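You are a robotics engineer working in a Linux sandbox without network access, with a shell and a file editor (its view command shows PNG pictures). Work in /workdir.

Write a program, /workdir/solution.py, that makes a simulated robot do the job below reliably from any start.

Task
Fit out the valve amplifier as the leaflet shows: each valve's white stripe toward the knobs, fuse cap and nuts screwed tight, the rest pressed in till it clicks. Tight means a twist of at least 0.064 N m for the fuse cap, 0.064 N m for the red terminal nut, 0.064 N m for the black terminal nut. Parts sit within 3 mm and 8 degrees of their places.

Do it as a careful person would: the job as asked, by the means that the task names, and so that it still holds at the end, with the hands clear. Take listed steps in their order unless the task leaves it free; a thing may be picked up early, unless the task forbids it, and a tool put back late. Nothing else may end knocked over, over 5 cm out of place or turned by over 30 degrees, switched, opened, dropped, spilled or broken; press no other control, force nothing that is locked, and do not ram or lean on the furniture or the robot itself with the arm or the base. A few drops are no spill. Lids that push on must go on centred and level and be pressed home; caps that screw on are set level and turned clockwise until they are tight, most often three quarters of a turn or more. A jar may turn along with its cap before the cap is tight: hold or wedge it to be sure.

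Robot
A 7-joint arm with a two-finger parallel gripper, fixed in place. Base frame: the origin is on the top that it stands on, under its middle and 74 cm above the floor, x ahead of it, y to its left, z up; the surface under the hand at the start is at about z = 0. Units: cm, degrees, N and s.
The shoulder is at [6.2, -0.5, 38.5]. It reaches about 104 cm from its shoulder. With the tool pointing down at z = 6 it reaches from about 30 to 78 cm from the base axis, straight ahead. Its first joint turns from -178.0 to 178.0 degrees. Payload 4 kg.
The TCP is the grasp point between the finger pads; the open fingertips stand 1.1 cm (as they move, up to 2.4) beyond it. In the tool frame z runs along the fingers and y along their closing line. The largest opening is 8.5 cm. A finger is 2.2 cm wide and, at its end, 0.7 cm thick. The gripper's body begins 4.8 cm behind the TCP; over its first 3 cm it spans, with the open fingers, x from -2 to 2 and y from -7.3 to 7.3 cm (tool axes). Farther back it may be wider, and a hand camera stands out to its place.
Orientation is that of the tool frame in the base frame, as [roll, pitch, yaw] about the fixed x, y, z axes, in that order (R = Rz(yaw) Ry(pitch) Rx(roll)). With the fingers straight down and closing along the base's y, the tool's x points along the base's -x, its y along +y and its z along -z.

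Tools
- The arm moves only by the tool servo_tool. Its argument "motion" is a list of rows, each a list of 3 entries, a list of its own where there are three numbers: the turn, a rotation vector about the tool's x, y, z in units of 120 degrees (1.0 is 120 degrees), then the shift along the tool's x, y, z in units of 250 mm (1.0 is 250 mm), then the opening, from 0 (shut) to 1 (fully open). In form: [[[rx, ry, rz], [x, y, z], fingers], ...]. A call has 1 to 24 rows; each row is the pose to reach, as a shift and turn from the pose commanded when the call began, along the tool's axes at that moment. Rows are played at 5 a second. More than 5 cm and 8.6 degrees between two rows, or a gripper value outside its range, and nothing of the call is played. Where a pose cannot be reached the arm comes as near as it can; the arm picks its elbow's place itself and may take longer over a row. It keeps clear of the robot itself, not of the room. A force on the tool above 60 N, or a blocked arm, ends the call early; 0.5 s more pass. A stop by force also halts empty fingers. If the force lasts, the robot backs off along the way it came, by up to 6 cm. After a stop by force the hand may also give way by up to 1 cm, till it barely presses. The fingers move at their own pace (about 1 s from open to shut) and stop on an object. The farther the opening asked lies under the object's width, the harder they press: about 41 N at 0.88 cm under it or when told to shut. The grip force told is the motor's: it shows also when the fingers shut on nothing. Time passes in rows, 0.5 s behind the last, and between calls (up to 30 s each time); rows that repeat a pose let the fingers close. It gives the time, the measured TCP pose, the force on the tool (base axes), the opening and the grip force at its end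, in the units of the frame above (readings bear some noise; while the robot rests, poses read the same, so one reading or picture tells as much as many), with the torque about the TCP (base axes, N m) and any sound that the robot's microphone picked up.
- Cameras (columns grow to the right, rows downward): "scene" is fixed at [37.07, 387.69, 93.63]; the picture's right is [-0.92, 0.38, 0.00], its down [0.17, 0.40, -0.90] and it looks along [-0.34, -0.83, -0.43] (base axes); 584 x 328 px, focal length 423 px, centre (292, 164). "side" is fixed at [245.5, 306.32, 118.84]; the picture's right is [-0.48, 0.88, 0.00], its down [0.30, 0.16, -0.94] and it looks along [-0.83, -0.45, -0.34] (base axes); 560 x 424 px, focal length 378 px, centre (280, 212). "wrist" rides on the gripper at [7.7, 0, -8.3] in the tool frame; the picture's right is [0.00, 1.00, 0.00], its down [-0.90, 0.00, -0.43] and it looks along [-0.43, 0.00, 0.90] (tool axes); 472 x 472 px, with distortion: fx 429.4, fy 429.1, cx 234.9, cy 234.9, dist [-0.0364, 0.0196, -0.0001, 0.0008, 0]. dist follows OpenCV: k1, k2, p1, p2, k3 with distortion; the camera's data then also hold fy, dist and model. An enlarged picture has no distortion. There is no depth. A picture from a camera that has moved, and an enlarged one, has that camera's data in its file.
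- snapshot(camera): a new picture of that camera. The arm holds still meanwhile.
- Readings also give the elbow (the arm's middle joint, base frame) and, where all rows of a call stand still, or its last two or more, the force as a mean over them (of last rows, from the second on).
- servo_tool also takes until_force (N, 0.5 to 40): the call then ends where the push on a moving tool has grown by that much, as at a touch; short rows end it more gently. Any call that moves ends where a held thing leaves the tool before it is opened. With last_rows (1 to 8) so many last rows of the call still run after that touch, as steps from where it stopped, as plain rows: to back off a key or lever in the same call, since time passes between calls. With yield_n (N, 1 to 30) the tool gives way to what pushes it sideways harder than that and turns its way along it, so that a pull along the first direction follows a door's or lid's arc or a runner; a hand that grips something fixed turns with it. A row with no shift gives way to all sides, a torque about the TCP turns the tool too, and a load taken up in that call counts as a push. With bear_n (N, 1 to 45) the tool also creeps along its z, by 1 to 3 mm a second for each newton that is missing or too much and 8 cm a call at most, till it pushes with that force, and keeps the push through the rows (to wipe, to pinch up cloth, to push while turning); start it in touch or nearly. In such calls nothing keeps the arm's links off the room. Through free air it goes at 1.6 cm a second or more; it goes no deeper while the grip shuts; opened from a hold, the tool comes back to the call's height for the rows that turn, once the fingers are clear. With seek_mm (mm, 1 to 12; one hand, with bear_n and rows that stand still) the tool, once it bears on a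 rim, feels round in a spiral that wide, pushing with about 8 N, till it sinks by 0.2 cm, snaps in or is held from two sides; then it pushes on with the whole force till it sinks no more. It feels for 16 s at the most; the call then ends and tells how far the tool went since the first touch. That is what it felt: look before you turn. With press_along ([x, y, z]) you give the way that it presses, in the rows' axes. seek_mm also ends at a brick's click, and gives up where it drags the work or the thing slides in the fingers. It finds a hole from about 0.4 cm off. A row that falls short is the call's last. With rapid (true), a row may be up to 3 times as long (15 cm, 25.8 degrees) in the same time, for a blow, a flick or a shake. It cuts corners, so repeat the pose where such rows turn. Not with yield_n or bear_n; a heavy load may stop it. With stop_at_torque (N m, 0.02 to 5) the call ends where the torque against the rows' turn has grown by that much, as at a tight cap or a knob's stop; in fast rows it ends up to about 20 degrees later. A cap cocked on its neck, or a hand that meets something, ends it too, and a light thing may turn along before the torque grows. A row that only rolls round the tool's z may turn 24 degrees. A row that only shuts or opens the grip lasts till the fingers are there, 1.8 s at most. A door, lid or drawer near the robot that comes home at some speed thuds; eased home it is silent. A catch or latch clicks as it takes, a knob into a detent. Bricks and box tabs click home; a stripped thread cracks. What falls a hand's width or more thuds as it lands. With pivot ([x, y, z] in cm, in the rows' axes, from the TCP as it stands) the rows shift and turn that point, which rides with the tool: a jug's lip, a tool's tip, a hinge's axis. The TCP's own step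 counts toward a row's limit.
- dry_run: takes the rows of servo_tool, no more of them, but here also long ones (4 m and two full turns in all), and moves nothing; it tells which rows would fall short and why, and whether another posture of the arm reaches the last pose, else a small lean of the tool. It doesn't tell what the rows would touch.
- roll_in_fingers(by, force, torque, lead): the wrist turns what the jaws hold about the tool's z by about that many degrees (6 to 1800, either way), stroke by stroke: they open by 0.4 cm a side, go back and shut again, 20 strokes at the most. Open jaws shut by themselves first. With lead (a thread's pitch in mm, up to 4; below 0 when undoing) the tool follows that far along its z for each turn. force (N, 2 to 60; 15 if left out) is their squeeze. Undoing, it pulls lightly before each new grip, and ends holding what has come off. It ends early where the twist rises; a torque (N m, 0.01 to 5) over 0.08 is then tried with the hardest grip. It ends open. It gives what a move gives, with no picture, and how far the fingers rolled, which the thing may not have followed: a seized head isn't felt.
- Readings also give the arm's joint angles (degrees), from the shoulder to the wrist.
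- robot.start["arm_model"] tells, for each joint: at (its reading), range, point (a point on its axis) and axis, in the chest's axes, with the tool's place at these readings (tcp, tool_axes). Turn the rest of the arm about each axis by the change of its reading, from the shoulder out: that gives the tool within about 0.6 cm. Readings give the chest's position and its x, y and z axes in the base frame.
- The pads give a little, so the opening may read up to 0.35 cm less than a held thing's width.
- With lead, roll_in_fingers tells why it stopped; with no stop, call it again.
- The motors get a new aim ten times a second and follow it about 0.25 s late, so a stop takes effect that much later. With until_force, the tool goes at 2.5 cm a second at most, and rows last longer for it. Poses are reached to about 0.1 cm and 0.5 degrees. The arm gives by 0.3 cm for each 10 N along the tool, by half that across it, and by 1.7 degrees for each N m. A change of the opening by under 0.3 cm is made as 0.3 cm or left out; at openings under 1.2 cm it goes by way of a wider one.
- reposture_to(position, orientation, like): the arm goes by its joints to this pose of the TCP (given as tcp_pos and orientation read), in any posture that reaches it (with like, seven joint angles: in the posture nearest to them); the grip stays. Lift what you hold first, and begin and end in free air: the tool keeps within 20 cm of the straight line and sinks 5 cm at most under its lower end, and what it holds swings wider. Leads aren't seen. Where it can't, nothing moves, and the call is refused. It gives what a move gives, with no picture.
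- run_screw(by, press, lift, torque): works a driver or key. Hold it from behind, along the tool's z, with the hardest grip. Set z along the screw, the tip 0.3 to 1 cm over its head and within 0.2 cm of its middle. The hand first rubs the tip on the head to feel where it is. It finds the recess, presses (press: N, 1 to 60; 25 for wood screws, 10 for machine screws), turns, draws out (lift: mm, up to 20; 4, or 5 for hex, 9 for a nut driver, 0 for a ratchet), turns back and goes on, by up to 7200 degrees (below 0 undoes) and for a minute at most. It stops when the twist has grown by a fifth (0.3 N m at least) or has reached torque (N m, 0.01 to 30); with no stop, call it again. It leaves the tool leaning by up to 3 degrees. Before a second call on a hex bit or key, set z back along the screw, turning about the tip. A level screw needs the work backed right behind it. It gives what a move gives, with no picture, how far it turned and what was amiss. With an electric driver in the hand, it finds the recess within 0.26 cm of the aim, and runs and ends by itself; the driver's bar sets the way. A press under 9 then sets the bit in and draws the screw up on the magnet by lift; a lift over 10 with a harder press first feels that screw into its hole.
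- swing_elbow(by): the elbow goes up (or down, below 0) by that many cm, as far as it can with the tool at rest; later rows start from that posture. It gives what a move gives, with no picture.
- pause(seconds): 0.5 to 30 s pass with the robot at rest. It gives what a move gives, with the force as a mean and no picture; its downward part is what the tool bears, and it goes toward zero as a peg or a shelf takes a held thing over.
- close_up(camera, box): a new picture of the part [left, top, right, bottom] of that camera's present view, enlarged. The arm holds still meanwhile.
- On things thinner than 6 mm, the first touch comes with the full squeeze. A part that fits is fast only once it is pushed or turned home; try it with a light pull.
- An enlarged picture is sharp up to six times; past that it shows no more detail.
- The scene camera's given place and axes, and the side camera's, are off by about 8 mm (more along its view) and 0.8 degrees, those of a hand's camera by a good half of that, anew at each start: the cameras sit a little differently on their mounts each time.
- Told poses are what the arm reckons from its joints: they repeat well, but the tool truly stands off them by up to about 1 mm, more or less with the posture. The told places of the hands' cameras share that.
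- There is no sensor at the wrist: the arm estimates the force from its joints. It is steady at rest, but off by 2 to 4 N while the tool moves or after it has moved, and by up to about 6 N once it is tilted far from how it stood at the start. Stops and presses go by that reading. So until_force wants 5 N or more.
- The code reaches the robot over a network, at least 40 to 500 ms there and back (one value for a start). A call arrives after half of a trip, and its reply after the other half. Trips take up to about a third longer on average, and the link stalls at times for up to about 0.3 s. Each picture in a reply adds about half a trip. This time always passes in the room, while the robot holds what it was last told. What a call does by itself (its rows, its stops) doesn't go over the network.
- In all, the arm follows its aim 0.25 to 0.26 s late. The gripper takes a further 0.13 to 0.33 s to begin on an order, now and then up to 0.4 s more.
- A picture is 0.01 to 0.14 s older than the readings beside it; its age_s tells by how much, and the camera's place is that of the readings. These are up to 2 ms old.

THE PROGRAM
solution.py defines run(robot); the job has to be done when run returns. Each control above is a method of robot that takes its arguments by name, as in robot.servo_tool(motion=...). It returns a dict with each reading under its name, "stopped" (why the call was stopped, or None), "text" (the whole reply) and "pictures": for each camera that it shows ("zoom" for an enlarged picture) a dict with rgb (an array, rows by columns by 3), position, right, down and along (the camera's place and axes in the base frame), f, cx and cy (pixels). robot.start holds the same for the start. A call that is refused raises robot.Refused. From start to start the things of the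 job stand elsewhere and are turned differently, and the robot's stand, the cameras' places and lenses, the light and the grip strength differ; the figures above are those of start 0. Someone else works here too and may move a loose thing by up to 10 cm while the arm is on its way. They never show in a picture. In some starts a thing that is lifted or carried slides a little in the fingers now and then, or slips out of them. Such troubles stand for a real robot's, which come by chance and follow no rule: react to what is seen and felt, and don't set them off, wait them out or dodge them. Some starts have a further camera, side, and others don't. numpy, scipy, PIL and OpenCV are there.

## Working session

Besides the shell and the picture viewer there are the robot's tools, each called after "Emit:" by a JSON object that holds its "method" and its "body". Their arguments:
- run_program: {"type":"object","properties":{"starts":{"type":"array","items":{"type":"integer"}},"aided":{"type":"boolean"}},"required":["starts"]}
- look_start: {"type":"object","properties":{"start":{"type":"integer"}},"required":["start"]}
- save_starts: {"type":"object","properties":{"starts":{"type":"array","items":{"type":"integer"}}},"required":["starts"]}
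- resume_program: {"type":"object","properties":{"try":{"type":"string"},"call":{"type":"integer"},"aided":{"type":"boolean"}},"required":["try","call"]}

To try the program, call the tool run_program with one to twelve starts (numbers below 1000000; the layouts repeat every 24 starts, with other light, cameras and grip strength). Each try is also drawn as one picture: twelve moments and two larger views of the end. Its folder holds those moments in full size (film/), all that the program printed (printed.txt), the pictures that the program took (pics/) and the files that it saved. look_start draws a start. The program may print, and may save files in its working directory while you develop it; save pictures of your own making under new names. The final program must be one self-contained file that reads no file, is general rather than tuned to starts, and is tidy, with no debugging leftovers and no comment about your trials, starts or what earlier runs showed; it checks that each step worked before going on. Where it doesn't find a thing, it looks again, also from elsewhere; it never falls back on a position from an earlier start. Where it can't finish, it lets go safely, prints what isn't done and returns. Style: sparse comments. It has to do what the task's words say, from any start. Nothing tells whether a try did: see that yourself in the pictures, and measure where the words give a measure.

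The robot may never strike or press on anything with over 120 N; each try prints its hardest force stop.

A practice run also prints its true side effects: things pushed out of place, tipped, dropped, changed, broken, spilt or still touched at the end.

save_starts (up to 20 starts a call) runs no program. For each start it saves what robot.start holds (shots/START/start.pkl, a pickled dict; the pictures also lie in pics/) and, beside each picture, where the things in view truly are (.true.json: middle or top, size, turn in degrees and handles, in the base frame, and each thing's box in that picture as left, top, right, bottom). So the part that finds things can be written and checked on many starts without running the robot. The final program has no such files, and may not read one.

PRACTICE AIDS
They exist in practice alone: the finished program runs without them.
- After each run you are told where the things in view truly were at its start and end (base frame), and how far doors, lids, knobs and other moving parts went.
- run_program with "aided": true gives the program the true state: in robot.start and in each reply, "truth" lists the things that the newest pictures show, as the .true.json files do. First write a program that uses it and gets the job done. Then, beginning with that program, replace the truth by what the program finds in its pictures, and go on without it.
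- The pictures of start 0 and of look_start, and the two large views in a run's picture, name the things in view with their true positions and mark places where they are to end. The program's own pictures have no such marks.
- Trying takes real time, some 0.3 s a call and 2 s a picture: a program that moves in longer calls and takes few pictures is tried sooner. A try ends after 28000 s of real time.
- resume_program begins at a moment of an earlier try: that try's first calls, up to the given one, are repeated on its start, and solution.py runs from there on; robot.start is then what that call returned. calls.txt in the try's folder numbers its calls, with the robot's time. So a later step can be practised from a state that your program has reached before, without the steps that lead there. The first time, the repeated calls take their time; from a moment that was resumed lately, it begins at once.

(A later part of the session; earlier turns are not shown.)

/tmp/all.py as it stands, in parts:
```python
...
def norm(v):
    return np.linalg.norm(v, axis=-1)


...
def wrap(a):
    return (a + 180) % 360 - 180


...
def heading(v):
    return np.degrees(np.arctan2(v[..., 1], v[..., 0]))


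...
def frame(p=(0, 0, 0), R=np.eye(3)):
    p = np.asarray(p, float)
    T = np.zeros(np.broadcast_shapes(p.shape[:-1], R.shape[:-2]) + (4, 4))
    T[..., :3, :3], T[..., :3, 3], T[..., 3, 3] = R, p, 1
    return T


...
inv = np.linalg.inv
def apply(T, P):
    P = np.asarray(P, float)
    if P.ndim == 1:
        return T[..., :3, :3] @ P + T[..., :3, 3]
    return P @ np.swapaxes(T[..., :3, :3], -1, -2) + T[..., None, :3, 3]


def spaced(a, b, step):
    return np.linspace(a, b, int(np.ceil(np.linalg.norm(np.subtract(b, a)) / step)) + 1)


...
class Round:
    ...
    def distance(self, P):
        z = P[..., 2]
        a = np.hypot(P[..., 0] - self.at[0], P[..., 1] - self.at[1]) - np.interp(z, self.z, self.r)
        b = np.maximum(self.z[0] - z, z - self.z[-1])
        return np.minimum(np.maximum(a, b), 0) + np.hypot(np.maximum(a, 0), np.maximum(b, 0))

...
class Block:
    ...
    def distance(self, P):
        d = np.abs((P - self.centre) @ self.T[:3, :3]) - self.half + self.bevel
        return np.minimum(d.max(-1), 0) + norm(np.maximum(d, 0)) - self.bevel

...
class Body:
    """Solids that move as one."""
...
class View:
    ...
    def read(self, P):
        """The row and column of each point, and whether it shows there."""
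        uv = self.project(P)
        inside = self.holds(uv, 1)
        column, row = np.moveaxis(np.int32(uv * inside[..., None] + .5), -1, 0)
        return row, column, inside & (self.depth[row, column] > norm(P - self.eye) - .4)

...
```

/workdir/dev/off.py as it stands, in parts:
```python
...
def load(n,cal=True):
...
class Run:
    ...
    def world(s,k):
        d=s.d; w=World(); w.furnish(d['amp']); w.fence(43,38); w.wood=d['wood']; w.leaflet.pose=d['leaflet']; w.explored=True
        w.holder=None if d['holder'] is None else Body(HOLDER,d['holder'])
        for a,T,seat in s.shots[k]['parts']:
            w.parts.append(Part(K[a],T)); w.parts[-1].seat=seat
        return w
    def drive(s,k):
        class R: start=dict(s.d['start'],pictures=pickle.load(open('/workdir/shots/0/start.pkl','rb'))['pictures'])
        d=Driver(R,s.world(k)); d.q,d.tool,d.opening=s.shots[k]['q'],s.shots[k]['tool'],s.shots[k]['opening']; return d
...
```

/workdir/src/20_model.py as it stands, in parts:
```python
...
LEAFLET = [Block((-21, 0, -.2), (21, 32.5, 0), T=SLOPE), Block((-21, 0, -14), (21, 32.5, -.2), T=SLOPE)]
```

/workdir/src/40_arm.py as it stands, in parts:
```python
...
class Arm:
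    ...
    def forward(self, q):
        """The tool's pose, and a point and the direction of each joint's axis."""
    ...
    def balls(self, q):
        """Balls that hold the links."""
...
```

```bash
cd /workdir && cat src/64_grip.py src/65_plan.py src/70_handle.py src/80_job.py
```

```text
# ---------------------------------------------------------------- how a part sits in the fingers

def edge_pixels(view):
    """The edges in a picture that aren't the hand's, and the direction of each as one of eight."""
    view.shut_out([])
    soft = cv2.GaussianBlur(view.soft, (0, 0), 1.2)
    dx, dy = (np.int16(100 * cv2.Sobel(soft, -1, *order)) for order in ((1, 0), (0, 1)))
    rows, columns = np.nonzero((cv2.Canny(dx, dy, 80, 160, L2gradient=True) > 0) & (view.depth > 0))
    doubled = ((dx[rows, columns] + 1j * dy[rows, columns]) ** 2).sum(1)
    return np.stack([columns, rows], 1), np.int32(np.round(np.angle(doubled) * 4 / np.pi)) % 8


class Imprint:
    """The edges that a part shows when it has just been gripped, as points on it."""

    def __init__(self, part, view):
        uv, ways = edge_pixels(view)
        k = np.nonzero(view.silhouette(apply(part.pose, part.kind.hull), .15 * view.scale(part.middle))[uv[:, 1], uv[:, 0]])[0]
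        k = k[::len(k) // 400 + 1]
        depths = norm(part.middle - view.eye) + np.arange(-7, 7, .05)
        P = view.eye + unit(view.rays(uv[k]))[:, None] * depths[:, None]
        gap = np.maximum(part.distance(P, .3), 0)
        on = gap.min(1) < .15
        self.points, self.ways = apply(inv(part.pose), P[np.arange(len(P)), gap.argmin(1)][on]), ways[k][on]

    def find(self, pose, view):
        """The part's pose in the view: the one given, unless it shows clearly that it has slid between the pads."""
        uv, ways = edge_pixels(view)
        gaps = np.ones((8, *view.depth.shape), np.uint8)
        for spread in (-1, 0, 1):
            gaps[(ways + spread) % 8, uv[:, 1], uv[:, 0]] = 0
        gaps = np.array([cv2.distanceTransform(gap, cv2.DIST_L2, 3) for gap in gaps])
        pivot = view.tool @ frame(EZ * (tip(view.opening) - 1))
        down = unit(view.tool[2, :3] * [-1, 0, -1])

        def slid(x):
            return pivot @ frame(x * [1, 0, 1], rot(EY, 15 * x[..., 1])) @ inv(pivot) @ pose

        def scores(x, blur, stride=1):
            row, column, shows = view.read(apply(slid(x), self.points[::stride]))
            met = np.where(shows, np.exp(-(gaps[self.ways[::stride], row, column] / blur) ** 2), .15)
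            # Things slide down, and seldom turn.
            odd = norm(x - np.maximum(x @ down, 0)[..., None] * down)
            return met.sum(-1) / (met.shape[-1] + 60 / stride) - .02 * norm(x) - .06 * odd

        def polish(x, steps):
            for step in steps:
                tries = x + step * cube
                score = scores(tries, max(1.5, step * px))
                x = tries[score.argmax()]
            return score.max(), x

        px, cube = view.scale(pivot[:3, 3]), np.array(list(product((0, -1, 1), repeat=3)))
        grid = np.array(list(product(np.linspace(-1.8, 1.8, 19), repeat=3)))
        seeds = [*grid[np.argsort(-scores(grid, .15 * px, 2))[:30]], np.zeros(3)]
        best, x = max((polish(seed, np.repeat([.12, .06, .03, .015], 3)) for seed in seeds), key=lambda found: found[0])
        still = polish(np.zeros(3), [.04, .02, .02])[0]
        note_slip(x, best, still)
        return slid(x) if best > still + .06 else pose
# ---------------------------------------------------------------- choosing a grip

Hold = namedtuple("Hold", "cost tool width")
Stance = namedtuple("Stance", "cost tool opening rise posture")
Plan = namedtuple("Plan", "cost hold taking leaving goal")
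CLEAR = 13.5
# Ways to come down: how much wider than the part, how far to one side of it, and a cost.
GAPES = [(2.2, 0, 0), (1.2, 0, .4), (.6, 0, 1.5), (2.2, .75, 3), (2.2, -.75, 3)]


@cache
def holds(kind):
    """The grips on a part, as the tool's pose in its frame; they lean about the closing line."""
    if kind.height > 4:
        depths, leans = {1.5: 0, .9: .6, .45: 2, .1: 7, -.3: 14}, np.array([0, 10, 20, 30, 45, 60, 70, 80, 90, 105, 120, 135, 150])
    else:
        depths, leans = {.65: 0, .4: .5, .15: 1.2, 0: 4, -.15: 6}, np.array([0, 10, 18, 24, 30, 37, 45, 60, 75, 90, 120, 135, 150])
    asides, spins = (0,) if kind.height > 4 else (0, -.2, .2, -.4, .4, -.6, .6), (0,) if kind.round else (0, 90)
    found = []
    for (k, height), depth, lean, aside, spin in product(enumerate(kind.holds), depths, {*leans, *-leans}, asides, spins):
        width = kind.width(height, spin)
        tool = frame(EZ * height, rot(EZ, spin) @ rot(EY, 180 + lean)) @ frame((aside, 0, depth - tip(width)))
        P, margins = hand_balls(round(width, 1))
        if depth + width / 4 > .25 and (Body(kind.solids).distance(apply(tool, P)) > 2 * margins - .3).all():
            found.append(Hold(1.5 * k + depths[depth] + 2 * abs(aside) + .3 * (lean < 0), tool, width))
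    return found


def crowding(world, tools, opening, rises, part, skip):
    """Grows as the hand, on its way down to each of the tool poses, comes near things; infinite where it touches."""
    P, margins = hand_balls(round(opening, 1))
    W = apply(raised(tools[:, None], np.array(rises)), P)
    spare = world.distance(W, 1.3, skip) - margins
    cost = pinch(spare, .7).sum(2).max(1) / 6
    cost += 1.5 * np.maximum(.25 - world.clutter.distance(W[:, 0]), 0).sum(1)
    if part:
        spare = np.minimum(spare, part.distance(W, 1.3) - margins)
    return np.where(spare.min((1, 2)) > 0, cost, np.inf)


def hold_tools(part, hold, ease):
    """The tool's pose at each spin of the hold about the part's axis, and a cost for leaning by more than ease."""
    tools = part.pose @ turn(EZ, part.kind.spins) @ hold.tool
    lean, roll = angle(tools[:, :3, 2], -EZ), 90 - angle(tools[:, :3, 1], EZ)
    corners = tools[:, 2, 3] + tools[:, 2, 2] * tip(hold.width) - np.abs(tools[:, 2, :2]) @ [1.1, hold.width / 2]
    return tools, np.where((lean < 92) & (np.abs(roll) < 40) & (corners > .1), (lean / ease) ** 2 + (roll / 18) ** 2, np.inf)


def stances(drive, part, hold, ease, skip):
    """The best way to come down on the part with the hold, for each of its spins."""
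    world, arm = drive.world, drive.arm
    middles, leaning = hold_tools(part, hold, ease)
    tools, costs, openings = middles.copy(), np.full(len(middles), np.inf), np.zeros(len(middles))
    closed = {}
    for wider, aside, extra in GAPES if part is skip else GAPES[:3]:
        shifted, opening = middles @ frame(aside * EY), min(hold.width + wider, OPEN)
        k = np.nonzero(leaning + extra < costs)[0]
        if len(k) and aside not in closed:
            closed[aside] = leaning.copy()
            closed[aside][k] += crowding(world, shifted[k], hold.width, [0], None, skip)
        if len(k) and len(k := k[closed[aside][k] + extra < costs[k]]):
            cost = closed[aside][k] + extra + crowding(world, shifted[k], opening, [0, 1.5, 3.5, 6, 9], part, skip)
            k, cost = k[cost < costs[k]], cost[cost < costs[k]]
            tools[k], costs[k], openings[k] = shifted[k], cost, opening
    found = [Stance(np.inf, *[None] * 4)] * len(tools)
    left = np.nonzero(costs < np.inf)[0]
    k, q = arm.postures(tools[left]) if len(left) else (left, None)
    if len(k):
        k, total = left[k], costs[left[k]] + arm.strain(q)
        lowest = apply(tools[k], hand_balls(round(hold.width, 1))[0])[..., 2].min(1)
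        lowest = np.minimum(lowest, apply(part.pose, part.kind.hull)[:, 2].min())
        rise = max(CLEAR, part.kind.entry + 2.5) - lowest
        good, spare = True, drive.arm_room(q)
        for share, extra in ((.2, np.inf), (.45, 6), (.7, 3), (1, 0)):
            q, fine = arm.follow(q, raised(tools[k], share * rise))
            spare = np.minimum(spare, drive.arm_room(q))
            good &= fine & (spare > 0)
            cost = np.where(good & (lowest + share * rise > apply(part.pose, part.kind.hull)[:, 2].max() * (share < 1)),
                            total + extra + 4 * pinch(spare, 4) + drive.effort(q) / 4, np.inf)
            for n in np.nonzero(cost < np.inf)[0]:
                if cost[n] < found[k[n]].cost:
                    found[k[n]] = Stance(cost[n], tools[k[n]], openings[k[n]], share * rise[n], q[n])
    return found


def plan(drive, part, goals, limit=np.inf):
    """The cheapest grip that takes the part to one of the goals, if it costs less than limit."""
    kind, best, takings = part.kind, None, {}
    fitting = any(goal.seat for goal in goals)
    ease = 22 if fitting else 50
    options = [hold._replace(cost=hold.cost + drive.whim * drive.dice.random()) for hold in holds(kind)]
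    options = [(hold.cost + hold_tools(part, hold, 50)[1].min(), hold) for hold in options]
    options = [(cost + hold_tools(goal, hold, ease)[1].min(), hold, goal) for cost, hold in options if cost < limit for goal in goals]
    for least, hold, goal in sorted(options, key=lambda option: option[0]):
        if least + (2 if best else 0) >= limit:
            break
        if id(hold) not in takings:
            takings[id(hold)] = stances(drive, part, hold, 50, part)
        taking = takings[id(hold)]
        if hold.cost + min(s.cost for s in taking) >= limit:
            continue
        leaving = stances(drive, goal, hold, ease, part)
        first, second = (np.array([s.cost for s in ends]) for ends in (taking, leaving))
        if fitting and kind.thread:
            second += sum(np.roll(second == np.inf, k) * (3, 1, .3)[abs(k) - 1] for k in (-3, -2, -1, 1, 2, 3))
        costs = hold.cost + first[:, None] + second
        if fitting and kind.keyed:
            # The glass has flats, and the jaws hold it best on those.
            costs = np.where(np.eye(len(costs)), costs + .7 * (kind.spins % 36 != 0), np.inf)
        a, b = np.unravel_index(costs.argmin(), costs.shape)
        if costs[a, b] < limit:
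            limit, best = costs[a, b], Plan(costs[a, b], hold, taking[a], leaving[b], goal)
    return best


def replan(drive, goals):
    """The cheapest way to one of the goals for the part that is held, as it now sits in the fingers."""
    part = drive.held
    hold = Hold(0, inv(part.grasp), part.width)
    plans = [Plan(stance.cost, hold, None, stance, goal) for goal in goals
             for stance in stances(drive, goal, hold, 22 if goal.seat else 50, None)[:1 if goal.seat and part.kind.keyed else None]]
    best = min(plans, key=lambda way: way.cost, default=None)
    return best if best and best.cost < np.inf else None


def open_spots(world, skip):
    """Other places on the bench with much room round them, at an easy reach and well inside its edge."""
    cells = apply(world.amp.pose, lattice(np.arange(-52, 36, 2), np.arange(-26, 32, 2)).reshape(-1, 3)) * [1, 1, 0]
    room = np.minimum(world.distance(cells + EZ, 9, skip, floor=False), world.clutter.distance(cells + EZ) + 1)
    worth = room + world.distance(cells + 12 * EZ, 20, skip, floor=False) / 4 - np.abs(norm(cells - 6 * EX) - 45) / 8
    spots, shunned = [], [skip.middle * [1, 1, 0]] if skip and skip.tilt < 45 else []
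    for k in np.argsort(-worth):
        if len(spots) < 3 and room[k] > 4 and all(norm(cells[k] - spot) > 8 for spot in spots + shunned):
            spots.append(cells[k])
    return spots


def lying_at(world, part, spots):
    """Ways for the part to lie at the spots, with its top toward where the hand has room to lean."""
    ways, found = slanted(55, np.arange(0, 360, 30)), []
    for spot in spots[:2]:
        room = world.distance(spot + ways[:, None] * np.arange(8, 33, 4)[:, None], 12, part, floor=False).min(1)
        room -= np.abs(norm((spot + 30 * ways - 6 * EX)[:, :2]) - 55) / 10
        found += [Part(part.kind, frame(spot) @ turn(EZ, heading(way)) @ part.kind.rest(90))
                  for way in ways[np.argsort(-room)[:2]]]
    return found


def detour(drive, part, tries=0):
    """A way to set the part down in the open: upright, unless it is much easier to lay it."""
    spots = open_spots(drive.world, part)
    upright = plan(drive, part, [Part(part.kind, frame(spot)) for spot in spots])
    lying = lying_at(drive.world, part, spots) if part.tilt > 45 else []
    return plan(drive, part, lying, upright.cost - 7 * (1 + tries) if upright else np.inf) or upright
# ---------------------------------------------------------------- handling

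SQUEEZE = 1.2


def lower(drive, T, force=10, step=1.):
    """Comes down to T and tells how far short of it a touch stopped the hand."""
    drive.line(T, step, until_force=force)
    return drive.tool[2, 3] - T[2, 3]


def centred(grasp, kind):
    """A part's pose in the tool's frame once the jaws have closed on it."""
    axis = unit(grasp[:3, 2] * [1, 0, 1])
    R = Rotation.align_vectors([axis], [grasp[:3, 2]])[0].as_matrix() @ grasp[:3, :3]
    if not kind.round:
        R = R @ rot(EZ, wrap(4 * heading(R[1])) / 4)
    middle = EZ * kind.holds[0]
    return frame(apply(grasp, middle) * [1, 0, 1], R) @ frame(-middle)


def check_place(drive, part):
    """Refines the pose of a part that lies just under the hand."""
    before, view = part.pose, drive.picture(part.middle, part.kind.height + 5)
    if hidden(part.middle[None], view.eye, [body for body in drive.world.bodies() if body is not part])[0]:
        return
    rate(drive.world, [view])
    share = refit(drive.world, part, [view], .2, .03, .01)
    if share < .25 or share < .6 and likeness(part.kind.skin, part.pose[None], [view])[0] < -.2:
        part.pose = before
        raise Trouble(f"the {part.kind.name} has moved")


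def held_picture(drive):
    part = drive.held
    part.pose = drive.tool @ part.grasp
    return drive.picture(part.middle, part.kind.height + 5)


def take(drive, part, way):
    """Comes down on the part and grips it."""
    kind, stance, before = part.kind, way.taking, part.pose
    drive.grip(stance.opening)
    drive.travel([stance.posture])
    fingers = apply(stance.tool, hand_balls(round(stance.opening, 1))[0])
    gap = min(apply(part.pose, kind.hull)[:, 2].max() + .8 - fingers[:, 2].min(), stance.rise)
    if lower(drive, raised(stance.tool, gap)) > .5:
        raise Trouble("something is in the way")
    if not part.seat:
        check_place(drive, part)
    tool = part.pose @ inv(before) @ stance.tool
    drive.settle(raised(tool, gap))
    if lower(drive, tool) > .4:
        raise Trouble("something is in the way")
    drive.settle(tool)
    drive.grip(max(way.hold.width - SQUEEZE, 0))
    if not max(way.hold.width - .5, .3) < drive.opening < way.hold.width + .25:
        part.seat = None
        raise Trouble(f"the grip on the {kind.name} failed")
    part.grasp, part.width, drive.held = centred(inv(drive.tool) @ part.pose, kind), way.hold.width, part
    drive.world.parts.remove(part)
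    part.imprint = Imprint(part, held_picture(drive))


def has_slid(drive):
    """Sees how the part sits in the fingers, and tells whether that has changed much."""
    part, view = drive.held, held_picture(drive)
    before, part.pose = part.pose, part.imprint.find(part.pose, view)
    part.grasp = inv(drive.tool) @ part.pose
    return norm((part.pose - before)[:3, 3]) > .3 or angle(part.pose[:3, 2], before[:3, 2]) > 3


def carry(drive, way, height):
    """Brings what is held to that height over its goal. Gives the way, which is a new one if the part slid."""
    drive.line(raised(drive.tool, way.taking.rise if way.taking else 0))
    for _ in range(4):
        drive.travel([way.leaving.posture])
        if lower(drive, raised(way.leaving.tool, min(height, way.leaving.rise))) > .5:
            raise Trouble("something is in the way")
        if not has_slid(drive):
            return way
        drive.rise(CLEAR)
        if not (way := replan(drive, [way.goal])):
            break
    raise Trouble("the part slid in the fingers")


def target(drive, way):
    """The tool's pose, nearest to the planned one, that puts the held part exactly at its goal."""
    kind = drive.held.kind
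    spins = [0] if kind.keyed and way.goal.seat else np.arange(0, 360, .5) if kind.round else kind.spins
    tools = way.goal.pose @ turn(EZ, spins) @ inv(drive.held.grasp)
    return tools[(tools[:, :3, :3] * way.leaving.tool[:3, :3]).sum((1, 2)).argmax()]


def let_go(drive, opening):
    part, drive.held = drive.held, None
    part.pose, part.score = drive.tool @ part.grasp, 2
    if part.seat:
        part.pose = drive.world.amp.pose @ frame((*part.seat, max(part.pose[2, 3], part.kind.home)))
    drive.world.parts.append(part)
    drive.grip(opening)


def set_down(drive, way):
    way = carry(drive, way, 3)
    tool = target(drive, way)
    drive.settle(raised(tool, 1))
    if lower(drive, raised(tool, -1.5), 6, .4) > 2.2:
        raise Trouble("it didn't come to rest on the bench")
    let_go(drive, way.leaving.opening)
    drive.line(raised(drive.tool, way.leaving.rise))


def down_by(drive, depth):
    return raised(drive.tool, -depth)


def feel_in(drive, goal, home, slack):
    """Brings the part down into its seat, to about slack over home, which is the tool's pose with the part fitted.

    Gives home anew, as the part may have slid meanwhile.
    """
    kind, part = goal.kind, drive.held

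    def is_in(spare):
        return "snap" in drive.heard or drive.tool[2, 3] - home[2, 3] < slack + spare

    drive.settle(raised(home, kind.entry - kind.home + .5))
    lower(drive, raised(home, -.1), 7, .5)
    if not is_in(0):
        before = part.grasp
        has_slid(drive)
        home = raised(home, (home @ before - home @ part.grasp)[2, 3])
    if not is_in(0):
        drive.rows([drive.tool] * 3, bear_n=10, seek_mm=5, press_along=(-drive.tool[2, :3]).tolist())
    if not is_in(.2):
        raise Trouble(f"the {kind.name} doesn't go in")
    part.seat = goal.seat
    return home


def press(drive):
    """Presses down, harder step by step, till it clicks or the hand slips, and takes the load off again."""
    for _ in range(12):
        before, load = drive.tool[2, 3], drive.force[2]
        if "snap" in drive.heard or load > 46:
            break
        drive.rows(between(drive.tool, down_by(drive, .2), 4) + [down_by(drive, .2)])
        note_press(drive)
        if load > 12 and before - drive.tool[2, 3] > .08:
            break
    if drive.force[2] > 8:
        drive.line(down_by(drive, (4 - drive.force[2]) / 36))
    return "snap" in drive.heard


def push_home(drive, part):
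    """Presses on the top of a part in its seat, with the lowest edge of the fingertips over its axis."""
    kind, opening, options = part.kind, 2.6 * (part.kind is SHIELD), []
    for lean, spin in product((0, 9, -9, 18, -18, 27, -27, 36, -36), (0,) if kind.round else (0, 90)):
        if all(stance.cost > (lean / 15) ** 2 + 2 for stance in options):
            top = frame(EZ * (kind.height + .6), rot(EZ, spin) @ rot(EY, 180 + lean))
            options += stances(drive, part, Hold(0, top @ frame((1.1 * np.sign(lean), 0, -tip(opening))), opening), 15, None)
    stance = min(options, key=lambda option: option.cost)
    if stance.cost == np.inf:
        return False
    drive.grip(opening)
    drive.travel([stance.posture])
    if lower(drive, raised(stance.tool, .3)) < .2:
        drive.settle(raised(stance.tool, .3))
        lower(drive, raised(stance.tool, -.7), 6, .1)
        press(drive)
    drive.line(raised(stance.tool, stance.rise))
    return "snap" in drive.heard


def free_turn(drive, axis, opening, drop):
    """How far the hand can turn about the upright axis, clockwise and the other way."""
    reach, turns = [], np.arange(4, 89, 4)
    for way in (-1, 1):
        tools = axis @ turn(EZ, way * turns) @ inv(axis) @ drive.tool
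        clear = np.min([crowding(drive.world, raised(tools, -drop), w, [0, drop], None, None) < np.inf
                        for w in (drive.held.width, opening)], 0)
        q, done = drive.q[None], 0
        for degrees, tool, free in zip(turns, tools, clear):
            q, good = drive.arm.follow(q, raised(tool, -drop / 2))
            if not (free and good[0] and drive.arm_room(q)[0] > 0):
                break
            done = degrees
        reach.append(done)
    return reach


def arc(drive, axis, degrees, drop=0.):
    count = int(abs(degrees) / 8.2) + 1
    share = np.r_[np.arange(1, count + 1), count] / count
    return raised(axis @ turn(EZ, degrees * share) @ inv(axis) @ drive.tool, -drop * share)


def twist_about(drive, axis):
    return drive.torque[2] + np.cross((drive.tool - axis)[:3, 3] / 100, drive.force)[2]


def screw_on(drive, goal, home):
    """Sets the part on its thread and turns it clockwise, stroke by stroke, till the fingers slip on it."""
    part, (length, pitch) = drive.held, goal.kind.thread
    axis = frame((home @ part.grasp)[:3, 3])
    forward, back = free_turn(drive, axis, part.width + .7, drive.tool[2, 3] - home[2, 3])
    if (stroke := forward + back) < 16:
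        raise Trouble("no room to turn")
    drive.rows(arc(drive, axis, back))
    start = axis @ turn(EZ, back) @ inv(axis) @ home
    if not part.seat:
        start = feel_in(drive, goal, start, length + .12)
    height, posture, twists = drive.tool[2, 3] - start[2, 3], drive.q, [0, 0]
    for _ in range(4500 // stroke):
        drop = np.clip(height, 0, pitch * stroke / 360)
        drive.grip(part.width - SQUEEZE)
        drive.rows(arc(drive, axis, -stroke, drop + .1))
        loaded, height = twist_about(drive, axis), height - drop
        drive.grip(part.width + .7)
        twists.append(loaded - twist_about(drive, axis))
        note_turn(drive, stroke * (len(twists) - 2), loaded, twist_about(drive, axis))
        if min(twists[-3:]) > .07 and np.mean(twists[-3:]) > .13:
            drive.rows(arc(drive, axis, forward))
            return True
        drive.rows(arc(drive, axis, stroke))
        drive.line(raised(start, height))
        if np.abs(drive.q - posture).max() > 20:
            break
    drive.rows(arc(drive, axis, -back))
    return False


def shows(drive, part):
    """Whether the part shows where it should be, from here or else from above."""
    for again in (False, True):
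        if again:
            drive.aim(part.middle, 20, *from_above(25))
        if refit(drive.world, Part(part.kind, part.pose), [drive.picture(part.middle, 9)], .2, .1, .01) > .5:
            return True
    return False


def fit(drive, way):
    """Puts what is held into its seat, unless it is there, and makes it fast."""
    world, part, kind = drive.world, drive.held, drive.held.kind
    if part.seat:
        home = down_by(drive, part.pose[2, 3] - way.goal.pose[2, 3])
    else:
        way = carry(drive, way, kind.entry - kind.home + 2)
        home = sight_amplifier(drive) @ inv(world.amp.pose) @ target(drive, way)
    drive.heard = ""
    if kind.thread:
        if not screw_on(drive, way.goal, home):
            raise Trouble(f"the {kind.name} isn't tight")
    else:
        if not part.seat:
            feel_in(drive, way.goal, home, 1 if kind is FUSE else .35)
        # A short part could let the fingers slip down onto the deck.
        if kind.height > 4:
            press(drive)
    let_go(drive, min(way.leaving.opening, part.width + (.7 if kind.thread else 1.2)))
    drive.line(raised(drive.tool, way.leaving.rise))
    part.pose = way.goal.pose
    part.fast = shows(drive, part) if kind is FUSE else bool(kind.thread) or "snap" in drive.heard or push_home(drive, part)
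    note_fit(drive, part, way, part.fast)
    if not part.fast:
        part.seat = None
        world.tumbled.add(kind)
        raise Trouble(f"the {kind.name} isn't fast")
# ---------------------------------------------------------------- the job

def get_to_know(drive):
    world = drive.world
    drive.line(raised(drive.tool, max(0, 40 - drive.tool[2, 3])))
    amp, view = find_amplifier(drive)
    world.furnish(amp)
    views = [view]
    calibrate(drive, views)
    world.furnish(world.amp.pose)
    views = views[:3] + survey(drive) + survey(drive, 45)
    world.wood = wood_shade(views, world)
    for view in views:
        view.shut_out([STAND, world.amp])
        view.weigh(world.wood)
    find_fixtures(world, views)
    rate(world, views)
    find_holder(world, views)
    rescan(world, views, np.zeros(3), 200)
    world.explored = True


def look_everywhere(drive):
    world, views = drive.world, survey(drive) + survey(drive, 45)
    rate(world, views)
    find_holder(world, views)
    rescan(world, views, np.zeros(3), 200)


def look_round(drive, place):
    drive.aim(place * [1, 1, 0], 40, *from_above())
    rescan(drive.world, [drive.picture()], place, 16)


def find_fallen(drive):
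    """Looks for a part that has slipped out: where that happened, and everywhere if it isn't there."""
    world = drive.world
    (kind, place), world.fallen = world.fallen, None
    before = [p for p in world.parts if p.kind is kind]
    with suppress(Trouble):
        look_round(drive, place)
    if sum(p.kind is kind for p in world.parts) <= len(before):
        look_everywhere(drive)
    for part in world.parts:
        part.score += part.kind is kind and all(norm(part.middle - p.middle) > 2 for p in before)


def fetch(drive, kind):
    """A loose part of that kind, measured closely. Looks round where it was and then everywhere, if need be."""
    world, vain, surveys = drive.world, [], 0

    def misses(part, radius):
        return sum(norm(part.middle - place) < radius for place in vain)

    def promise(part):
        return part.score + 2 * (part.kind is kind) + .5 * bool(misses(part, 14)) - 3 * misses(part, 2.5)

    for _ in range(16):
        guess = max((p for p in world.parts if not p.seat and misses(p, 2.5) < 2 + surveys
                     and (p.kind is kind or p.kind is LOOKALIKES.get(kind) and not p.checked)), key=promise, default=None)
        if not guess:
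            if surveys == 2:
                break
            if surveys:
                world.tumbled.add(kind)
            look_everywhere(drive)
            surveys += 1
        elif not (part := examine(drive, guess, kind)):
            vain.append(guess.middle)
            look_round(drive, guess.middle)
        elif part.kind is kind:
            return part
    raise Missing(f"no {kind.name} is in sight")


def make_room(drive, part):
    """Puts one of the part's neighbours aside."""
    gaps = {p: part.distance(apply(p.pose, p.kind.hull), 9).min() for p in drive.world.parts if p is not part and not p.seat}
    for guess in sorted(gaps, key=gaps.get)[:3]:
        if gaps[guess] < 7 and (other := examine(drive, guess, guess.kind)) and (way := detour(drive, other)):
            take(drive, other, way)
            return set_down(drive, way)
    raise Trouble(f"no way to grip the {part.kind.name}")


def advance(drive, kind, place, tries):
    """Takes a part to its seat, or nearer to it."""
    world = drive.world
    part = next((p for p in world.parts if p.kind is kind and p.seat == place), None) or fetch(drive, kind)
    seat = Part(kind, world.amp.pose @ frame((*place, kind.home)))
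    seat.seat = place

    def direct(limit):
        return plan(drive, part, [seat], limit + 4 * tries) if part.keyed or not kind.keyed else None

    limit = np.inf if part.seat or kind is FUSE else 20 if part.tilt < 45 else 7
    way = direct(limit) or detour(drive, part, tries) or direct(np.inf)
    if not way:
        return make_room(drive, part)
    take(drive, part, way)
    (fit if way.goal is seat else set_down)(drive, way)


def recover(drive):
    """Gets the hand empty and into free air."""
    world, part = drive.world, drive.held
    if part and not part.seat:
        with suppress(Trouble):
            drive.rise(CLEAR)
            has_slid(drive)
            spots = open_spots(world, None)
            upright = [Part(part.kind, frame(spot)) for spot in spots]
            if way := replan(drive, upright) or replan(drive, lying_at(world, part, spots)):
                set_down(drive, way)
        if drive.held:
            with suppress(Trouble):
                lower(drive, down_by(drive, apply(drive.tool, drive.load()[0])[:, 2].min() + .5), 6)
    with suppress(Trouble):
        if drive.held:
            let_go(drive, min(part.width + .8, OPEN))
        elif drive.opening > drive.asked + .2:
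            drive.grip(min(drive.opening + 1.2, OPEN))
        drive.rise(CLEAR + 2)


def steps_left(world):
    return [(kind, place) for kind, place in STEPS if not any(p.kind is kind and p.seat == place and p.fast for p in world.parts)]


def work(drive):
    tries = 0
    while (steps := steps_left(drive.world)) and tries < 12:
        try:
            if drive.world.fallen:
                find_fallen(drive)
            advance(drive, *steps[0], tries)
        except Missing:
            raise
        except Trouble as trouble:
            note_trouble(drive, trouble)
            drive.whim += 1
            if drive.whim > 1:
                drive.world.tumbled.add(steps[0][0])
            recover(drive)
            if isinstance(trouble, Shifted):
                follow_amplifier(drive)
        tries += 1
        if steps_left(drive.world) != steps:
            tries = drive.whim = 0


def run(robot):
    drive = Driver(robot, World())
    try:
        get_to_know(drive)
        work(drive)
    except Trouble as trouble:
        print(f"Stopped: {trouble}.")
    recover(drive)
    with suppress(Trouble):
        drive.rise(CLEAR + 12)
    if steps := steps_left(drive.world):
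        print("Not done:", ", ".join(kind.name for kind, _ in steps))
```

```bash
cd /workdir && cat dev/dbg.py dev/off.py dev/ed.py dev/ev.sh dev/sec.sh; ls runs | tail -30
```

```text
import pickle as _pk, time as _tm, traceback as _tb
np.set_printoptions(precision=2,suppress=True,linewidth=200)
_S=dict(shots=[],t0=_tm.time(),log=None,drive=None,calls=0,truth=[],depth=0)
def L(*a):
    if _S['log'] is None: _S['log']=open('log.txt','w')
    print('[%d c%d p%d]'%(_tm.time()-_S['t0'],_S['calls'],len(_S['shots'])),*[round(float(x),2) if isinstance(x,(float,np.floating)) else x for x in a],file=_S['log'],flush=True)
class _R:
    def __init__(s,r): s.r=r; s.Refused=r.Refused; s.start=r.start
    def __getattr__(s,n):
        f=getattr(s.r,n)
        def g(**k):
            try: r=f(**k)
            except s.Refused as e: 
                d=_S['drive']
                if n!='reposture_to': L('REFUSED',n,str(e)[:200])
                elif np.abs(d.q-k['like']).max()<15:
                    T=d.arm.forward(np.array([k['like']]))[0][0]; D=inv(d.tool)@T
                    t=s.r.dry_run(motion=[[(rotvec(D[:3,:3])/120).tolist(),(D[:3,3]/25).tolist(),min(1,d.asked/OPEN)]])['text']
                    L('REFUSED',d.q.round(),np.round(k['like']),d.tool[:3,3].round(),np.round(k['position']),T[:3,2],t[:30].replace('\n',' '),str(e)[:200])
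                raise
            _S['calls']+=1; d=_S['drive']
            if n=='close_up':
                p=dict(r['pictures']['zoom']); p['rgb']=cv2.imencode('.jpg',p['rgb'],[1,97])[1]
                _S['shots'].append(dict(pic=p,tool=d.tool,opening=d.opening,q=d.q,truth=r.get('truth'),held=d.held and (d.held.kind.name,d.held.grasp),parts=[(q.kind.name,q.pose,q.seat) for q in d.world.parts],call=_S['calls']))
                _S['truth']=r.get('truth') or []
            else:
                ex=[l[:150] for l in r['text'].split('\n') if l.split(':')[0] not in('time_s','tcp_pos','orientation','contact_force','ft_torque','opening','grip_force','joint angles','elbow','chest position','chest axes') and not l.startswith(('joints allow','mean','stops so far','hardest press'))]
                hp=[l for l in r['text'].split('\n') if 'hardest' in l]
                if hp!=_S.get('hp') and hp: _S['hp']=hp; L('  HP',*[h[:120] for h in hp])
                if n=='dry_run': L('   dry_run',r['text'][:80])
                elif ex or (set(k)-{'motion','position','orientation','like'} and r['stopped']): L('    ',n,{a:b for a,b in k.items() if a in('until_force','bear_n')},r['tcp_pos'],'F',r['contact_force'],'w',r['opening'],*ex)
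            return r
        return g
def _tr(part):
    T=[t for t in _S['truth'] if t['name']==part.kind.name]
    if T:
        t=min(T,key=lambda t:norm(part.middle-t['centre'])); return 'err',part.middle-t['centre'],'tilt',round(part.tilt,1),t['tilt'],'yaw',round(heading(part.pose[:3,0]),1),t['yaw']
    return (part.middle,round(part.tilt,1))
def _wrap(name,after):
    f=globals()[name]
    def g(*a,**k):
        r=f(*a,**k); after(r,*a,**k); return r
    globals()[name]=g
def _pl(p,*a,**k):
    if p: L(' plan %.1f'%p.cost,'goal',p.goal.pose[:3,3],round(p.goal.tilt),'hold',p.hold.tool[:3,3],'lean %d/%d'%(angle(p.taking.tool[:3,2],-EZ),angle(p.leaving.tool[:3,2],-EZ)),'open',p.taking.opening-p.hold.width,p.leaving.opening-p.hold.width)
_wrap('plan',_pl)
_wrap('examine',lambda r,d,g,k:L('EXAMINE',k.name,g.middle,*(('score',r.score,*_tr(r),r.keyed) if r else ['NONE'])))
_wrap('refit',lambda r,w,p,v,s,l,t:L('   refit',p.kind.name,s,'share',r,*_tr(p)))
_wrap('stripe_angle',lambda r,p,v:L('   stripe',r and np.array(r)))
_wrap('take',lambda r,d,p,pl:L(' took w',d.opening,pl.hold.width))
_wrap('sight_amplifier',lambda r,d:L('  amp shift',apply(r@inv(d.world.amp.pose),d.held.middle*[1,1,0])-d.held.middle*[1,1,0]))
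_wrap('feel_in',lambda r,d,k,h,s:L('  felt in',d.tool[:3,3]-h[:3,3],'F',d.force,d.heard))
_wrap('replan',lambda r,d,g:L(' replan',r and r.cost))
_wrap('free_turn',lambda r,*a:L('  free turn',np.array(r)))
_wrap('get_to_know',lambda r,d:L('KNOWN',d.mount,[(p.kind.name,p.middle.round().tolist(),round(p.tilt),round(float(p.score),2)) for p in d.world.parts]))
def note_slip(x,best,still):
    p=_S['drive'].held; L('  inhand SLID' if best>still+.06 else '  inhand',x*[1,15,1],best,still,len(p.imprint.points),*_tr(p))
def note_mouth(p,d,u): L('  mouth',p.kind.name,np.array(d),u)
def note_turn(d,t,a,b): L('   turned',t,d.tool[2,3],'tq',a,b,a-b)
def note_press(d): L('   press',d.held and d.held.kind.name,d.tool[2,3],d.force[2],d.heard)
def note_fit(d,p,way,done):
    d.picture(p.middle,p.kind.height+6); g=Part(p.kind,way.goal.pose); L('FITTED',p.kind.name,done,'dz',p.pose[2,3]-g.pose[2,3],*_tr(g))
def note_trouble(d,t): L('TROUBLE',str(t)[:200])
import os as _os,glob as _gl,io as _io,zlib as _zl
class _P(_pk.Pickler):
    def persistent_id(s,o):
        if isinstance(o,Kind): return ('K',o.name)
        if isinstance(o,_R): return ('R',)
        if type(o) in (Part,Body,World,Clutter,Round,Block,Arm,View,Driver,Imprint) : return None
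        if isinstance(o,type) and o.__name__ in globals() and globals()[o.__name__] is o: return ('T',o.__name__)
class _U(_pk.Unpickler):
    def persistent_load(s,p): return [k for k in KINDS if k.name==p[1]][0] if p[0]=='K' else _S['R'] if p[0]=='R' else globals()[p[1]]
class _Late(BaseException): pass
_adv=advance
def advance(d,kind,place,tries):
    if _tm.time()-_S['t0']>globals().get('LIMIT',4200): raise _Late()
    b=_io.BytesIO(); _P(b).dump(d); open('ck%04d'%_S['calls'],'wb').write(_zl.compress(b.getvalue(),1)); L('STEP',kind.name,place)
    return _adv(d,kind,place,tries)
_run=run; _D=Driver.__init__
def _init(s,robot,world):
    if globals().get('RESUME'):
        r,c=RESUME; d=_U(_io.BytesIO(_zl.decompress(open(_gl.glob('/workdir/runs/%s/ck%04d'%(r,c))[0],'rb').read()))).load()
        s.__dict__.update(d.__dict__); s.note(robot.start); _S['calls']=c
        for p in s.world.parts: p.solids=p.kind.solids
        for a,b in World().__dict__.items(): s.world.__dict__.setdefault(a,b)
        if not hasattr(s,'camera'):
            p=_pk.load(open('/workdir/runs/%s/data.pkl'%r,'rb'))['shots'][0]; s.camera=inv(p['tool'])@frame(p['pic']['position'],Rotation.from_matrix(np.array([p['pic'][k] for k in('right','down','along')]).T).as_matrix())
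        globals()['get_to_know']=lambda d:None
    else: _D(s,robot,world)
    _S['drive']=s
Driver.__init__=_init
def run(robot):
    _S['R']=_R(robot)
    try: _run(_S['R'])
    except (Exception,_Late): L(_tb.format_exc()); print(_tb.format_exc()[-200:])
    finally:
        d=_S['drive']; L('END'); _pk.dump(dict(shots=_S['shots'],mount=d.mount,camera=d.camera,amp=d.world.amp and d.world.amp.pose,wood=d.world.wood,leaflet=d.world.leaflet and d.world.leaflet.pose,holder=d.world.holder and d.world.holder.pose,start={k:v for k,v in robot.start.items() if k!='pictures'}),open('data.pkl','wb'))
import glob,pickle,sys,time,os
for f in sorted(glob.glob('/workdir/src/*.py')): exec(compile(open(f).read(),f,'exec'))
np.set_printoptions(precision=2,suppress=True,linewidth=170)
RUN={int(d.split('start')[1]):d for d in glob.glob('/workdir/runs/018_*')+glob.glob('/workdir/runs/019_*')+glob.glob('/workdir/runs/020_*')}
def load(n,cal=True):
    d=pickle.load(open(RUN[n]+'/data.pkl','rb')); m=np.zeros(6)
    if cal: d['amp'],m=pickle.load(open('/workdir/dev/cal.pkl','rb'))[n]
    d['mount']=m; d['views']=[View(p,T,w,inv(T)@frame(p['position'],Rotation.from_matrix(np.array([p['right'],p['down'],p['along']]).T).as_matrix()),m) for p,T,w,q in d['shots']]
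    T=[]
    for t in d['truth']:
        if not any(u['name']==t['name'] and norm(np.subtract(u['centre'],t['centre']))<1 for u in T): T.append(t)
    d['truth']=T
    return d
def sheet(ims,n,f='/workdir/pics/t.png'):
    ims=[np.ascontiguousarray(np.clip(i,0,255).astype('u1')) for i in ims]
    while len(ims)%n: ims.append(0*ims[0])
    cv2.imwrite(f,np.vstack([np.hstack(ims[i:i+n]) for i in range(0,len(ims),n)])[...,::-1])
K={k.name:k for k in KINDS}
class Run:
    def __init__(s,r):
        s.dir=glob.glob('/workdir/runs/%s*'%r)[0]; s.d=pickle.load(open(s.dir+'/data.pkl','rb')); s.shots=s.d['shots']; x=s.shots[0]; p=x['pic']
        s.d.setdefault('camera',inv(x['tool'])@frame(p['position'],Rotation.from_matrix(np.array([p['right'],p['down'],p['along']]).T).as_matrix()))
    def view(s,k):
        x=s.shots[k]; p=dict(x['pic']); p['rgb']=cv2.imdecode(p['rgb'],1); return View(p,x['tool'],x['opening'],s.d['camera'],s.d['mount'])
    def world(s,k):
        d=s.d; w=World(); w.furnish(d['amp']); w.fence(43,38); w.wood=d['wood']; w.leaflet.pose=d['leaflet']; w.explored=True
        w.holder=None if d['holder'] is None else Body(HOLDER,d['holder'])
        for a,T,seat in s.shots[k]['parts']:
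            w.parts.append(Part(K[a],T)); w.parts[-1].seat=seat
        return w
    def drive(s,k):
        class R: start=dict(s.d['start'],pictures=pickle.load(open('/workdir/shots/0/start.pkl','rb'))['pictures'])
        d=Driver(R,s.world(k)); d.q,d.tool,d.opening=s.shots[k]['q'],s.shots[k]['tool'],s.shots[k]['opening']; return d
    def show(s,ks,n=4,size=380,over=True,gain=1):
        ims=[]
        for k in ks:
            v=s.view(k); im=np.ascontiguousarray(cv2.resize(np.float32(v.rgb)*gain,(size,size))); x=s.shots[k]
            if over:
                for a,T in [(a,T) for a,T,_ in x['parts']]+([(x['held'][0],x['tool']@x['held'][1])] if x['held'] else []):
                    for p in outline(v,K[a].solids,T,[],.5)[1]: cv2.circle(im,tuple(np.int32(p*size/v.rgb.shape[0])),1,(255,255,0),-1)
            cv2.putText(im,str(k),(4,16),0,.55,(0,255,0),2); ims.append(im)
        sheet(ims,n)
import io,zlib
def ck(run,call=None):
    f=sorted(glob.glob('/workdir/runs/%s/ck*'%run)); f=f[-1] if call is None else [x for x in f if int(x[-4:])<=call][-1]
    class U(pickle.Unpickler):
        def persistent_load(s,p): return K[p[1]] if p[0]=='K' else None if p[0]=='R' else globals()[p[1]]
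    d=U(io.BytesIO(zlib.decompress(open(f,'rb').read()))).load()
    for p in d.world.parts: p.solids=p.kind.solids
    for a,b in World().__dict__.items(): d.world.__dict__.setdefault(a,b)
    return d
def note_slip(*a): note_slip.last=a
def note_mouth(p,d,u): print("  mouth",np.array(d),u)
def sub(f,a,b):
    f='/workdir/'+(f if '/' in f else 'src/'+f); s=open(f).read(); assert s.count(a)==1,(f,s.count(a),a[:60]); open(f,'w').write(s.replace(a,b))
def fn(f,start,end,new):
    f='/workdir/'+(f if '/' in f else 'src/'+f); s=open(f).read(); assert s.count(start)==1,(f,s.count(start),start); i=s.index(start); j=s.index(end,i+len(start)) if end else len(s); open(f,'w').write(s[:i]+new+s[j:])
#!/bin/bash
# usage: dev/ev.sh run start [tail n] [pattern]
grep -E "${4:-DROP|TROUBLE|FITTED|EXAMINE|Error|END|SLID}" /workdir/runs/$1_start$2/log.txt | sed 's/  */ /g; s/^\[[0-9]* c[0-9]* /[/; s/ score [0-9.]*//; s/ yaw.*//; s/EXAMINE/EX/; s/ True dz.*//; s/transformer //; s/terminal //; s/; the commanded.*//; s/stopped in row [0-9]*: //; s/ err \[ *-\?0\.[01]\?[0-9]\? *-\?0\.[01]\?[0-9]\? *-\?0\.[01]\?[0-9]\? *\]//; s/\(\.[0-9]\)[0-9]/\1/g' | tail -${3:-30} | cut -c1-140
#!/bin/bash
# usage: dev/sec.sh run start from-regex lines [exclude-regex] [width]
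sed -e 's/the force on the tool changed by as much as was asked.*/touch/; s/  */ /g; s/stops so far[^N]*N//; s/transformer //; s/terminal //; s/servo_tool //; s/until_force/uf/; s/stopped in row [0-9]*: //' /workdir/runs/$1_start$2/log.txt | sed -n "/$3/,\$p" | grep -v -E "${5:-press |turned |stripe|amp shift}" | head -$4 | sed 's/^\[[0-9]* /[/' | cut -c1-${6:-150}
028_start29
028_start31
028_start33
028_start35
028_start37
028_start38
029_start33
030_start48
030_start49
030_start51
030_start53
030_start54
030_start56
031_start51
032_start32
032_start34
032_start36
032_start39
032_start40
032_start41
032_start42
032_start43
032_start72
032_start75
033_start34
034_start34
035_start34
036_start34
036_start41
036_start42
```

```bash
cd /workdir && export OMP_NUM_THREADS=1 OPENBLAS_NUM_THREADS=1 && cat > /tmp/a.py <<'E'
exec(open('/workdir/dev/off.py').read())
for r in ['032_start32','032_start34','032_start36','032_start40','032_start41','032_start42','036_start42','036_start34']:
    R=Run(r); last=None; out=[]
    for k,s in enumerate(R.shots):
        for t in s['truth'] or []:
            if 'leaflet' in t['name']:
                c=np.r_[t['centre'],t['yaw']]
                if last is None or norm(c-last)>.25: out.append((k,s['call'],(c-(c if last is None else first)).round(1).tolist())); 
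                if last is None: first=c
                if last is None or norm(c-last)>.25: last=c
    print(r,len(R.shots),out[:8])
E
python3 /tmp/a.py
```

```text
032_start32 220 [(1, 5, [0.0, 0.0, 0.0, 0.0]), (182, 1143, [0.5, 0.0, 0.0, -1.0]), (198, 1232, [-0.1, 82.0, 0.0, 0.0]), (217, 1320, [0.6, 0.0, 0.0, -1.0])]
032_start34 13 [(1, 5, [0.0, 0.0, 0.0, 0.0])]
032_start36 239 [(1, 5, [0.0, 0.0, 0.0, 0.0]), (185, 1171, [-0.6, -0.9, 0.0, -1.0])]
032_start40 162 [(1, 5, [0.0, 0.0, 0.0, 0.0]), (36, 107, [0.2, -0.2, 0.0, 1.0])]
032_start41 205 [(1, 5, [0.0, 0.0, 0.0, 0.0]), (34, 105, [0.0, -0.2, 0.0, 1.0]), (37, 121, [0.2, -0.4, 0.0, 1.0])]
032_start42 194 [(1, 5, [0.0, 0.0, 0.0, 0.0]), (112, 1689, [0.8, 0.2, 0.0, 1.0])]
036_start42 134 [(1, 5, [0.0, 0.0, 0.0, 0.0]), (51, 212, [0.5, -0.3, 0.0, 1.0])]
036_start34 135 [(1, 5, [0.0, 0.0, 0.0, 0.0]), (28, 64, [0.2, 0.0, 0.0, 1.0])]
```

```bash
cd /workdir && export OMP_NUM_THREADS=1 OPENBLAS_NUM_THREADS=1 && cat > /tmp/a.py <<'E'
exec(open('/workdir/dev/off.py').read())
for r,k1 in [('032_start32',182),('032_start36',185),('032_start40',36),('032_start41',34),('032_start41',37),('036_start42',51),('036_start34',28)]:
    R=Run(r); has=[k for k,s in enumerate(R.shots) if any('leaflet' in t['name'] for t in s['truth'] or [])]
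    k0=max(k for k in has if k<k1)
    t=[t for t in R.shots[k0]['truth'] if 'leaflet' in t['name']][0]
    A=inv(R.d['amp'])
    print(r,k0,k1,'true',apply(A,t['centre']).round(1),wrap(t['yaw']-heading(R.d['amp'][:3,0])).round(1),t.get('size'),'est',apply(A,R.d['leaflet'][:3,3]).round(1),heading((A@R.d['leaflet'])[:3,0]).round(1))
    for k in range(k0,k1+1)[-7:]:
        d=R.drive(k); s=R.shots[k]; P,m=d.load(); W=apply(d.tool,P); mid,rad=d.arm.balls(d.q[None])
        print('   ',k,s['call'],apply(A,d.tool[:3,3]).round(),'hand %.1f arm %.1f'%(d.world.leaflet.distance(W,30).min(),(d.world.leaflet.distance(mid[0],30)-rad).min()),d.q.round())
E
python3 /tmp/a.py
```

```text
032_start32 181 182 true [ 0.1 27.4 13.3] -0.1 [42.0, 19.3, 26.5] est [ 0.4 27.4  0. ] -0.2
    181 1134 [-18.  14.   8.] hand 3.3 arm 11.0 [ 27.  56.   2.  89. -33.  48. -98.]
    182 1143 [-18.  15.   3.] hand 0.5 arm 7.9 [ 26.  61.   1.  87. -34.  45. -96.]
032_start36 184 185 true [-0.  27.4 13.3] -0.0 [42.0, 19.3, 26.5] est [ 1.7 27.5  0. ] -0.1
    184 1168 [-29.  26.  15.] hand 3.1 arm 18.8 [-12.  48.  -1.  89. -14.  18.  24.]
    185 1171 [-24.  25.  13.] hand 1.5 arm 17.8 [-18.  48.   1.  96. -50.  18. -70.]
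032_start40 35 36 true [-0.  27.4 13.3] 0.1 [42.0, 19.3, 26.5] est [ 1.8 27.5  0. ] -0.7
    35 98 [27. 24.  8.] hand 2.7 arm 10.8 [-73.  52.  -2.  93.   2.  35. 114.]
    36 107 [27. 24.  5.] hand 0.9 arm 8.7 [-72.  55.  -1.  93.   2.  32. 114.]
032_start41 33 34 true [-0.  27.4 13.3] 0.1 [42.0, 19.3, 26.5] est [ 1.6 27.5  0. ] -0.0
    33 101 [-13.   6.  22.] hand 20.2 arm 23.0 [-12.  26.  -1. 112.   0.  42.  56.]
    34 105 [29. 23. 16.] hand 4.6 arm 23.0 [-77.  40.  -0. 108. -53.  23.  95.]
032_start41 36 37 true [ 0.1 27.6 13.3] 1.1 [42.0, 19.3, 26.5] est [ 1.6 27.5  0. ] -0.0
    36 113 [28. 27.  8.] hand 1.7 arm 9.3 [-64.  57.  -1.  80.   1.  44. 122.]
    37 121 [28. 27.  6.] hand 0.6 arm 8.0 [-64.  58.  -1.  80.   1.  42. 122.]
036_start42 50 51 true [ 0.  27.4 13.3] 0.1 [42.0, 19.3, 26.5] est [ 0.2 27.4  0. ] 0.0
    50 209 [-14.  -7.  17.] hand 26.4 arm 23.0 [110.  46.  67. 125. -47.  45. -58.]
    51 212 [26. 29. 14.] hand 1.9 arm 20.4 [-12.  45.  19. 104. -69.  37. 113.]
036_start34 20 28 true [ 0.1 27.3 13.3] -0.1 [42.0, 19.3, 26.5] est [ 0.2 27.5  0. ] -0.1
    22 47 [-38. -17.  24.] hand 30.0 arm 23.0 [96. 46. -2. 72. 22. 67. 73.]
    23 50 [-28. -34.  25.] hand 30.0 arm 23.0 [ 95.  46. -41.  82.  44.  80.  35.]
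    24 53 [10. 10. 22.] hand 16.4 arm 21.1 [ 46.  46.  -0. 104.  33.  78. 139.]
    25 55 [  9. -14.  20.] hand 30.0 arm 23.0 [ 83.  52.  -4. 119.  13.  73. 140.]
    26 57 [35.  6. 14.] hand 18.0 arm 22.6 [  -6.   36.    4.  129.   44.   32. -151.]
    27 60 [32.  9. 12.] hand 9.0 arm 18.1 [  2.  42.  -0. 127.  51.  35. -27.]
    28 64 [38.  4.  5.] hand 14.5 arm 23.0 [  5.  54.  35. 138.  57. -12.  35.]
```

```bash
cd /workdir && export OMP_NUM_THREADS=1 OPENBLAS_NUM_THREADS=1 && cat > /tmp/a.py <<'E'
exec(open('/workdir/dev/off.py').read())
for r,k0,k1 in [('032_start32',181,182),('032_start36',184,185),('032_start40',35,36),('032_start41',33,34),('032_start41',36,37),('036_start42',50,51),('036_start34',20,28)]:
    R=Run(r); A=R.d['amp']; Lf=Body(LEAFLET,A@frame((0,27.35,0)))
    for k in range(k0,k1):
        d=R.drive(k); d.world.leaflet=Lf
        q=spaced(R.shots[k]['q'],R.shots[k+1]['q'],1.)
        best=(99,)
        for w in {R.shots[k]['opening'],R.shots[k+1]['opening']}:
            P,m=d.load(w); W=apply(d.arm.forward(q)[0],P); D=Lf.distance(W,30); i,j=np.unravel_index(D.argmin(),D.shape)
            if D[i,j]<best[0]: best=(D[i,j].round(1),round(i/len(q),2),'tool',P[j].round(1),'amp',apply(inv(A),W[i,j]).round(1))
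        mid,rad=d.arm.balls(q); D=Lf.distance(mid,30)-rad
        if best[0]<8 or D.min()<5: print(r,k,R.shots[k+1]['call']-R.shots[k]['call'],*best,'arm %.1f'%D.min())
E
python3 /tmp/a.py
```

```text
032_start32 181 9 0.2 0.89 tool [ 1.4 -5.4 -2.9] amp [-15.6  20.3   4.1] arm 7.8
032_start36 184 3 -0.1 0.99 tool [ 2.  -5.6 -3.5] amp [-20.9  30.   16.9] arm 17.7
032_start40 35 9 0.9 0.83 tool [ 9.7  1.3 -7.8] amp [17.8 25.5 12.5] arm 9.1
032_start41 33 4 1.6 0.8 tool [1.1 5.  1. ] amp [20.8 27.7 16.7] arm 22.9
032_start41 36 8 0.9 0.75 tool [ 6.6  1.3 -7.8] amp [21.5 26.8 13.9] arm 8.4
036_start42 50 3 -2.9 0.87 tool [1.1 2.2 2.4] amp [17.9 29.2 10.7] arm 16.2
```

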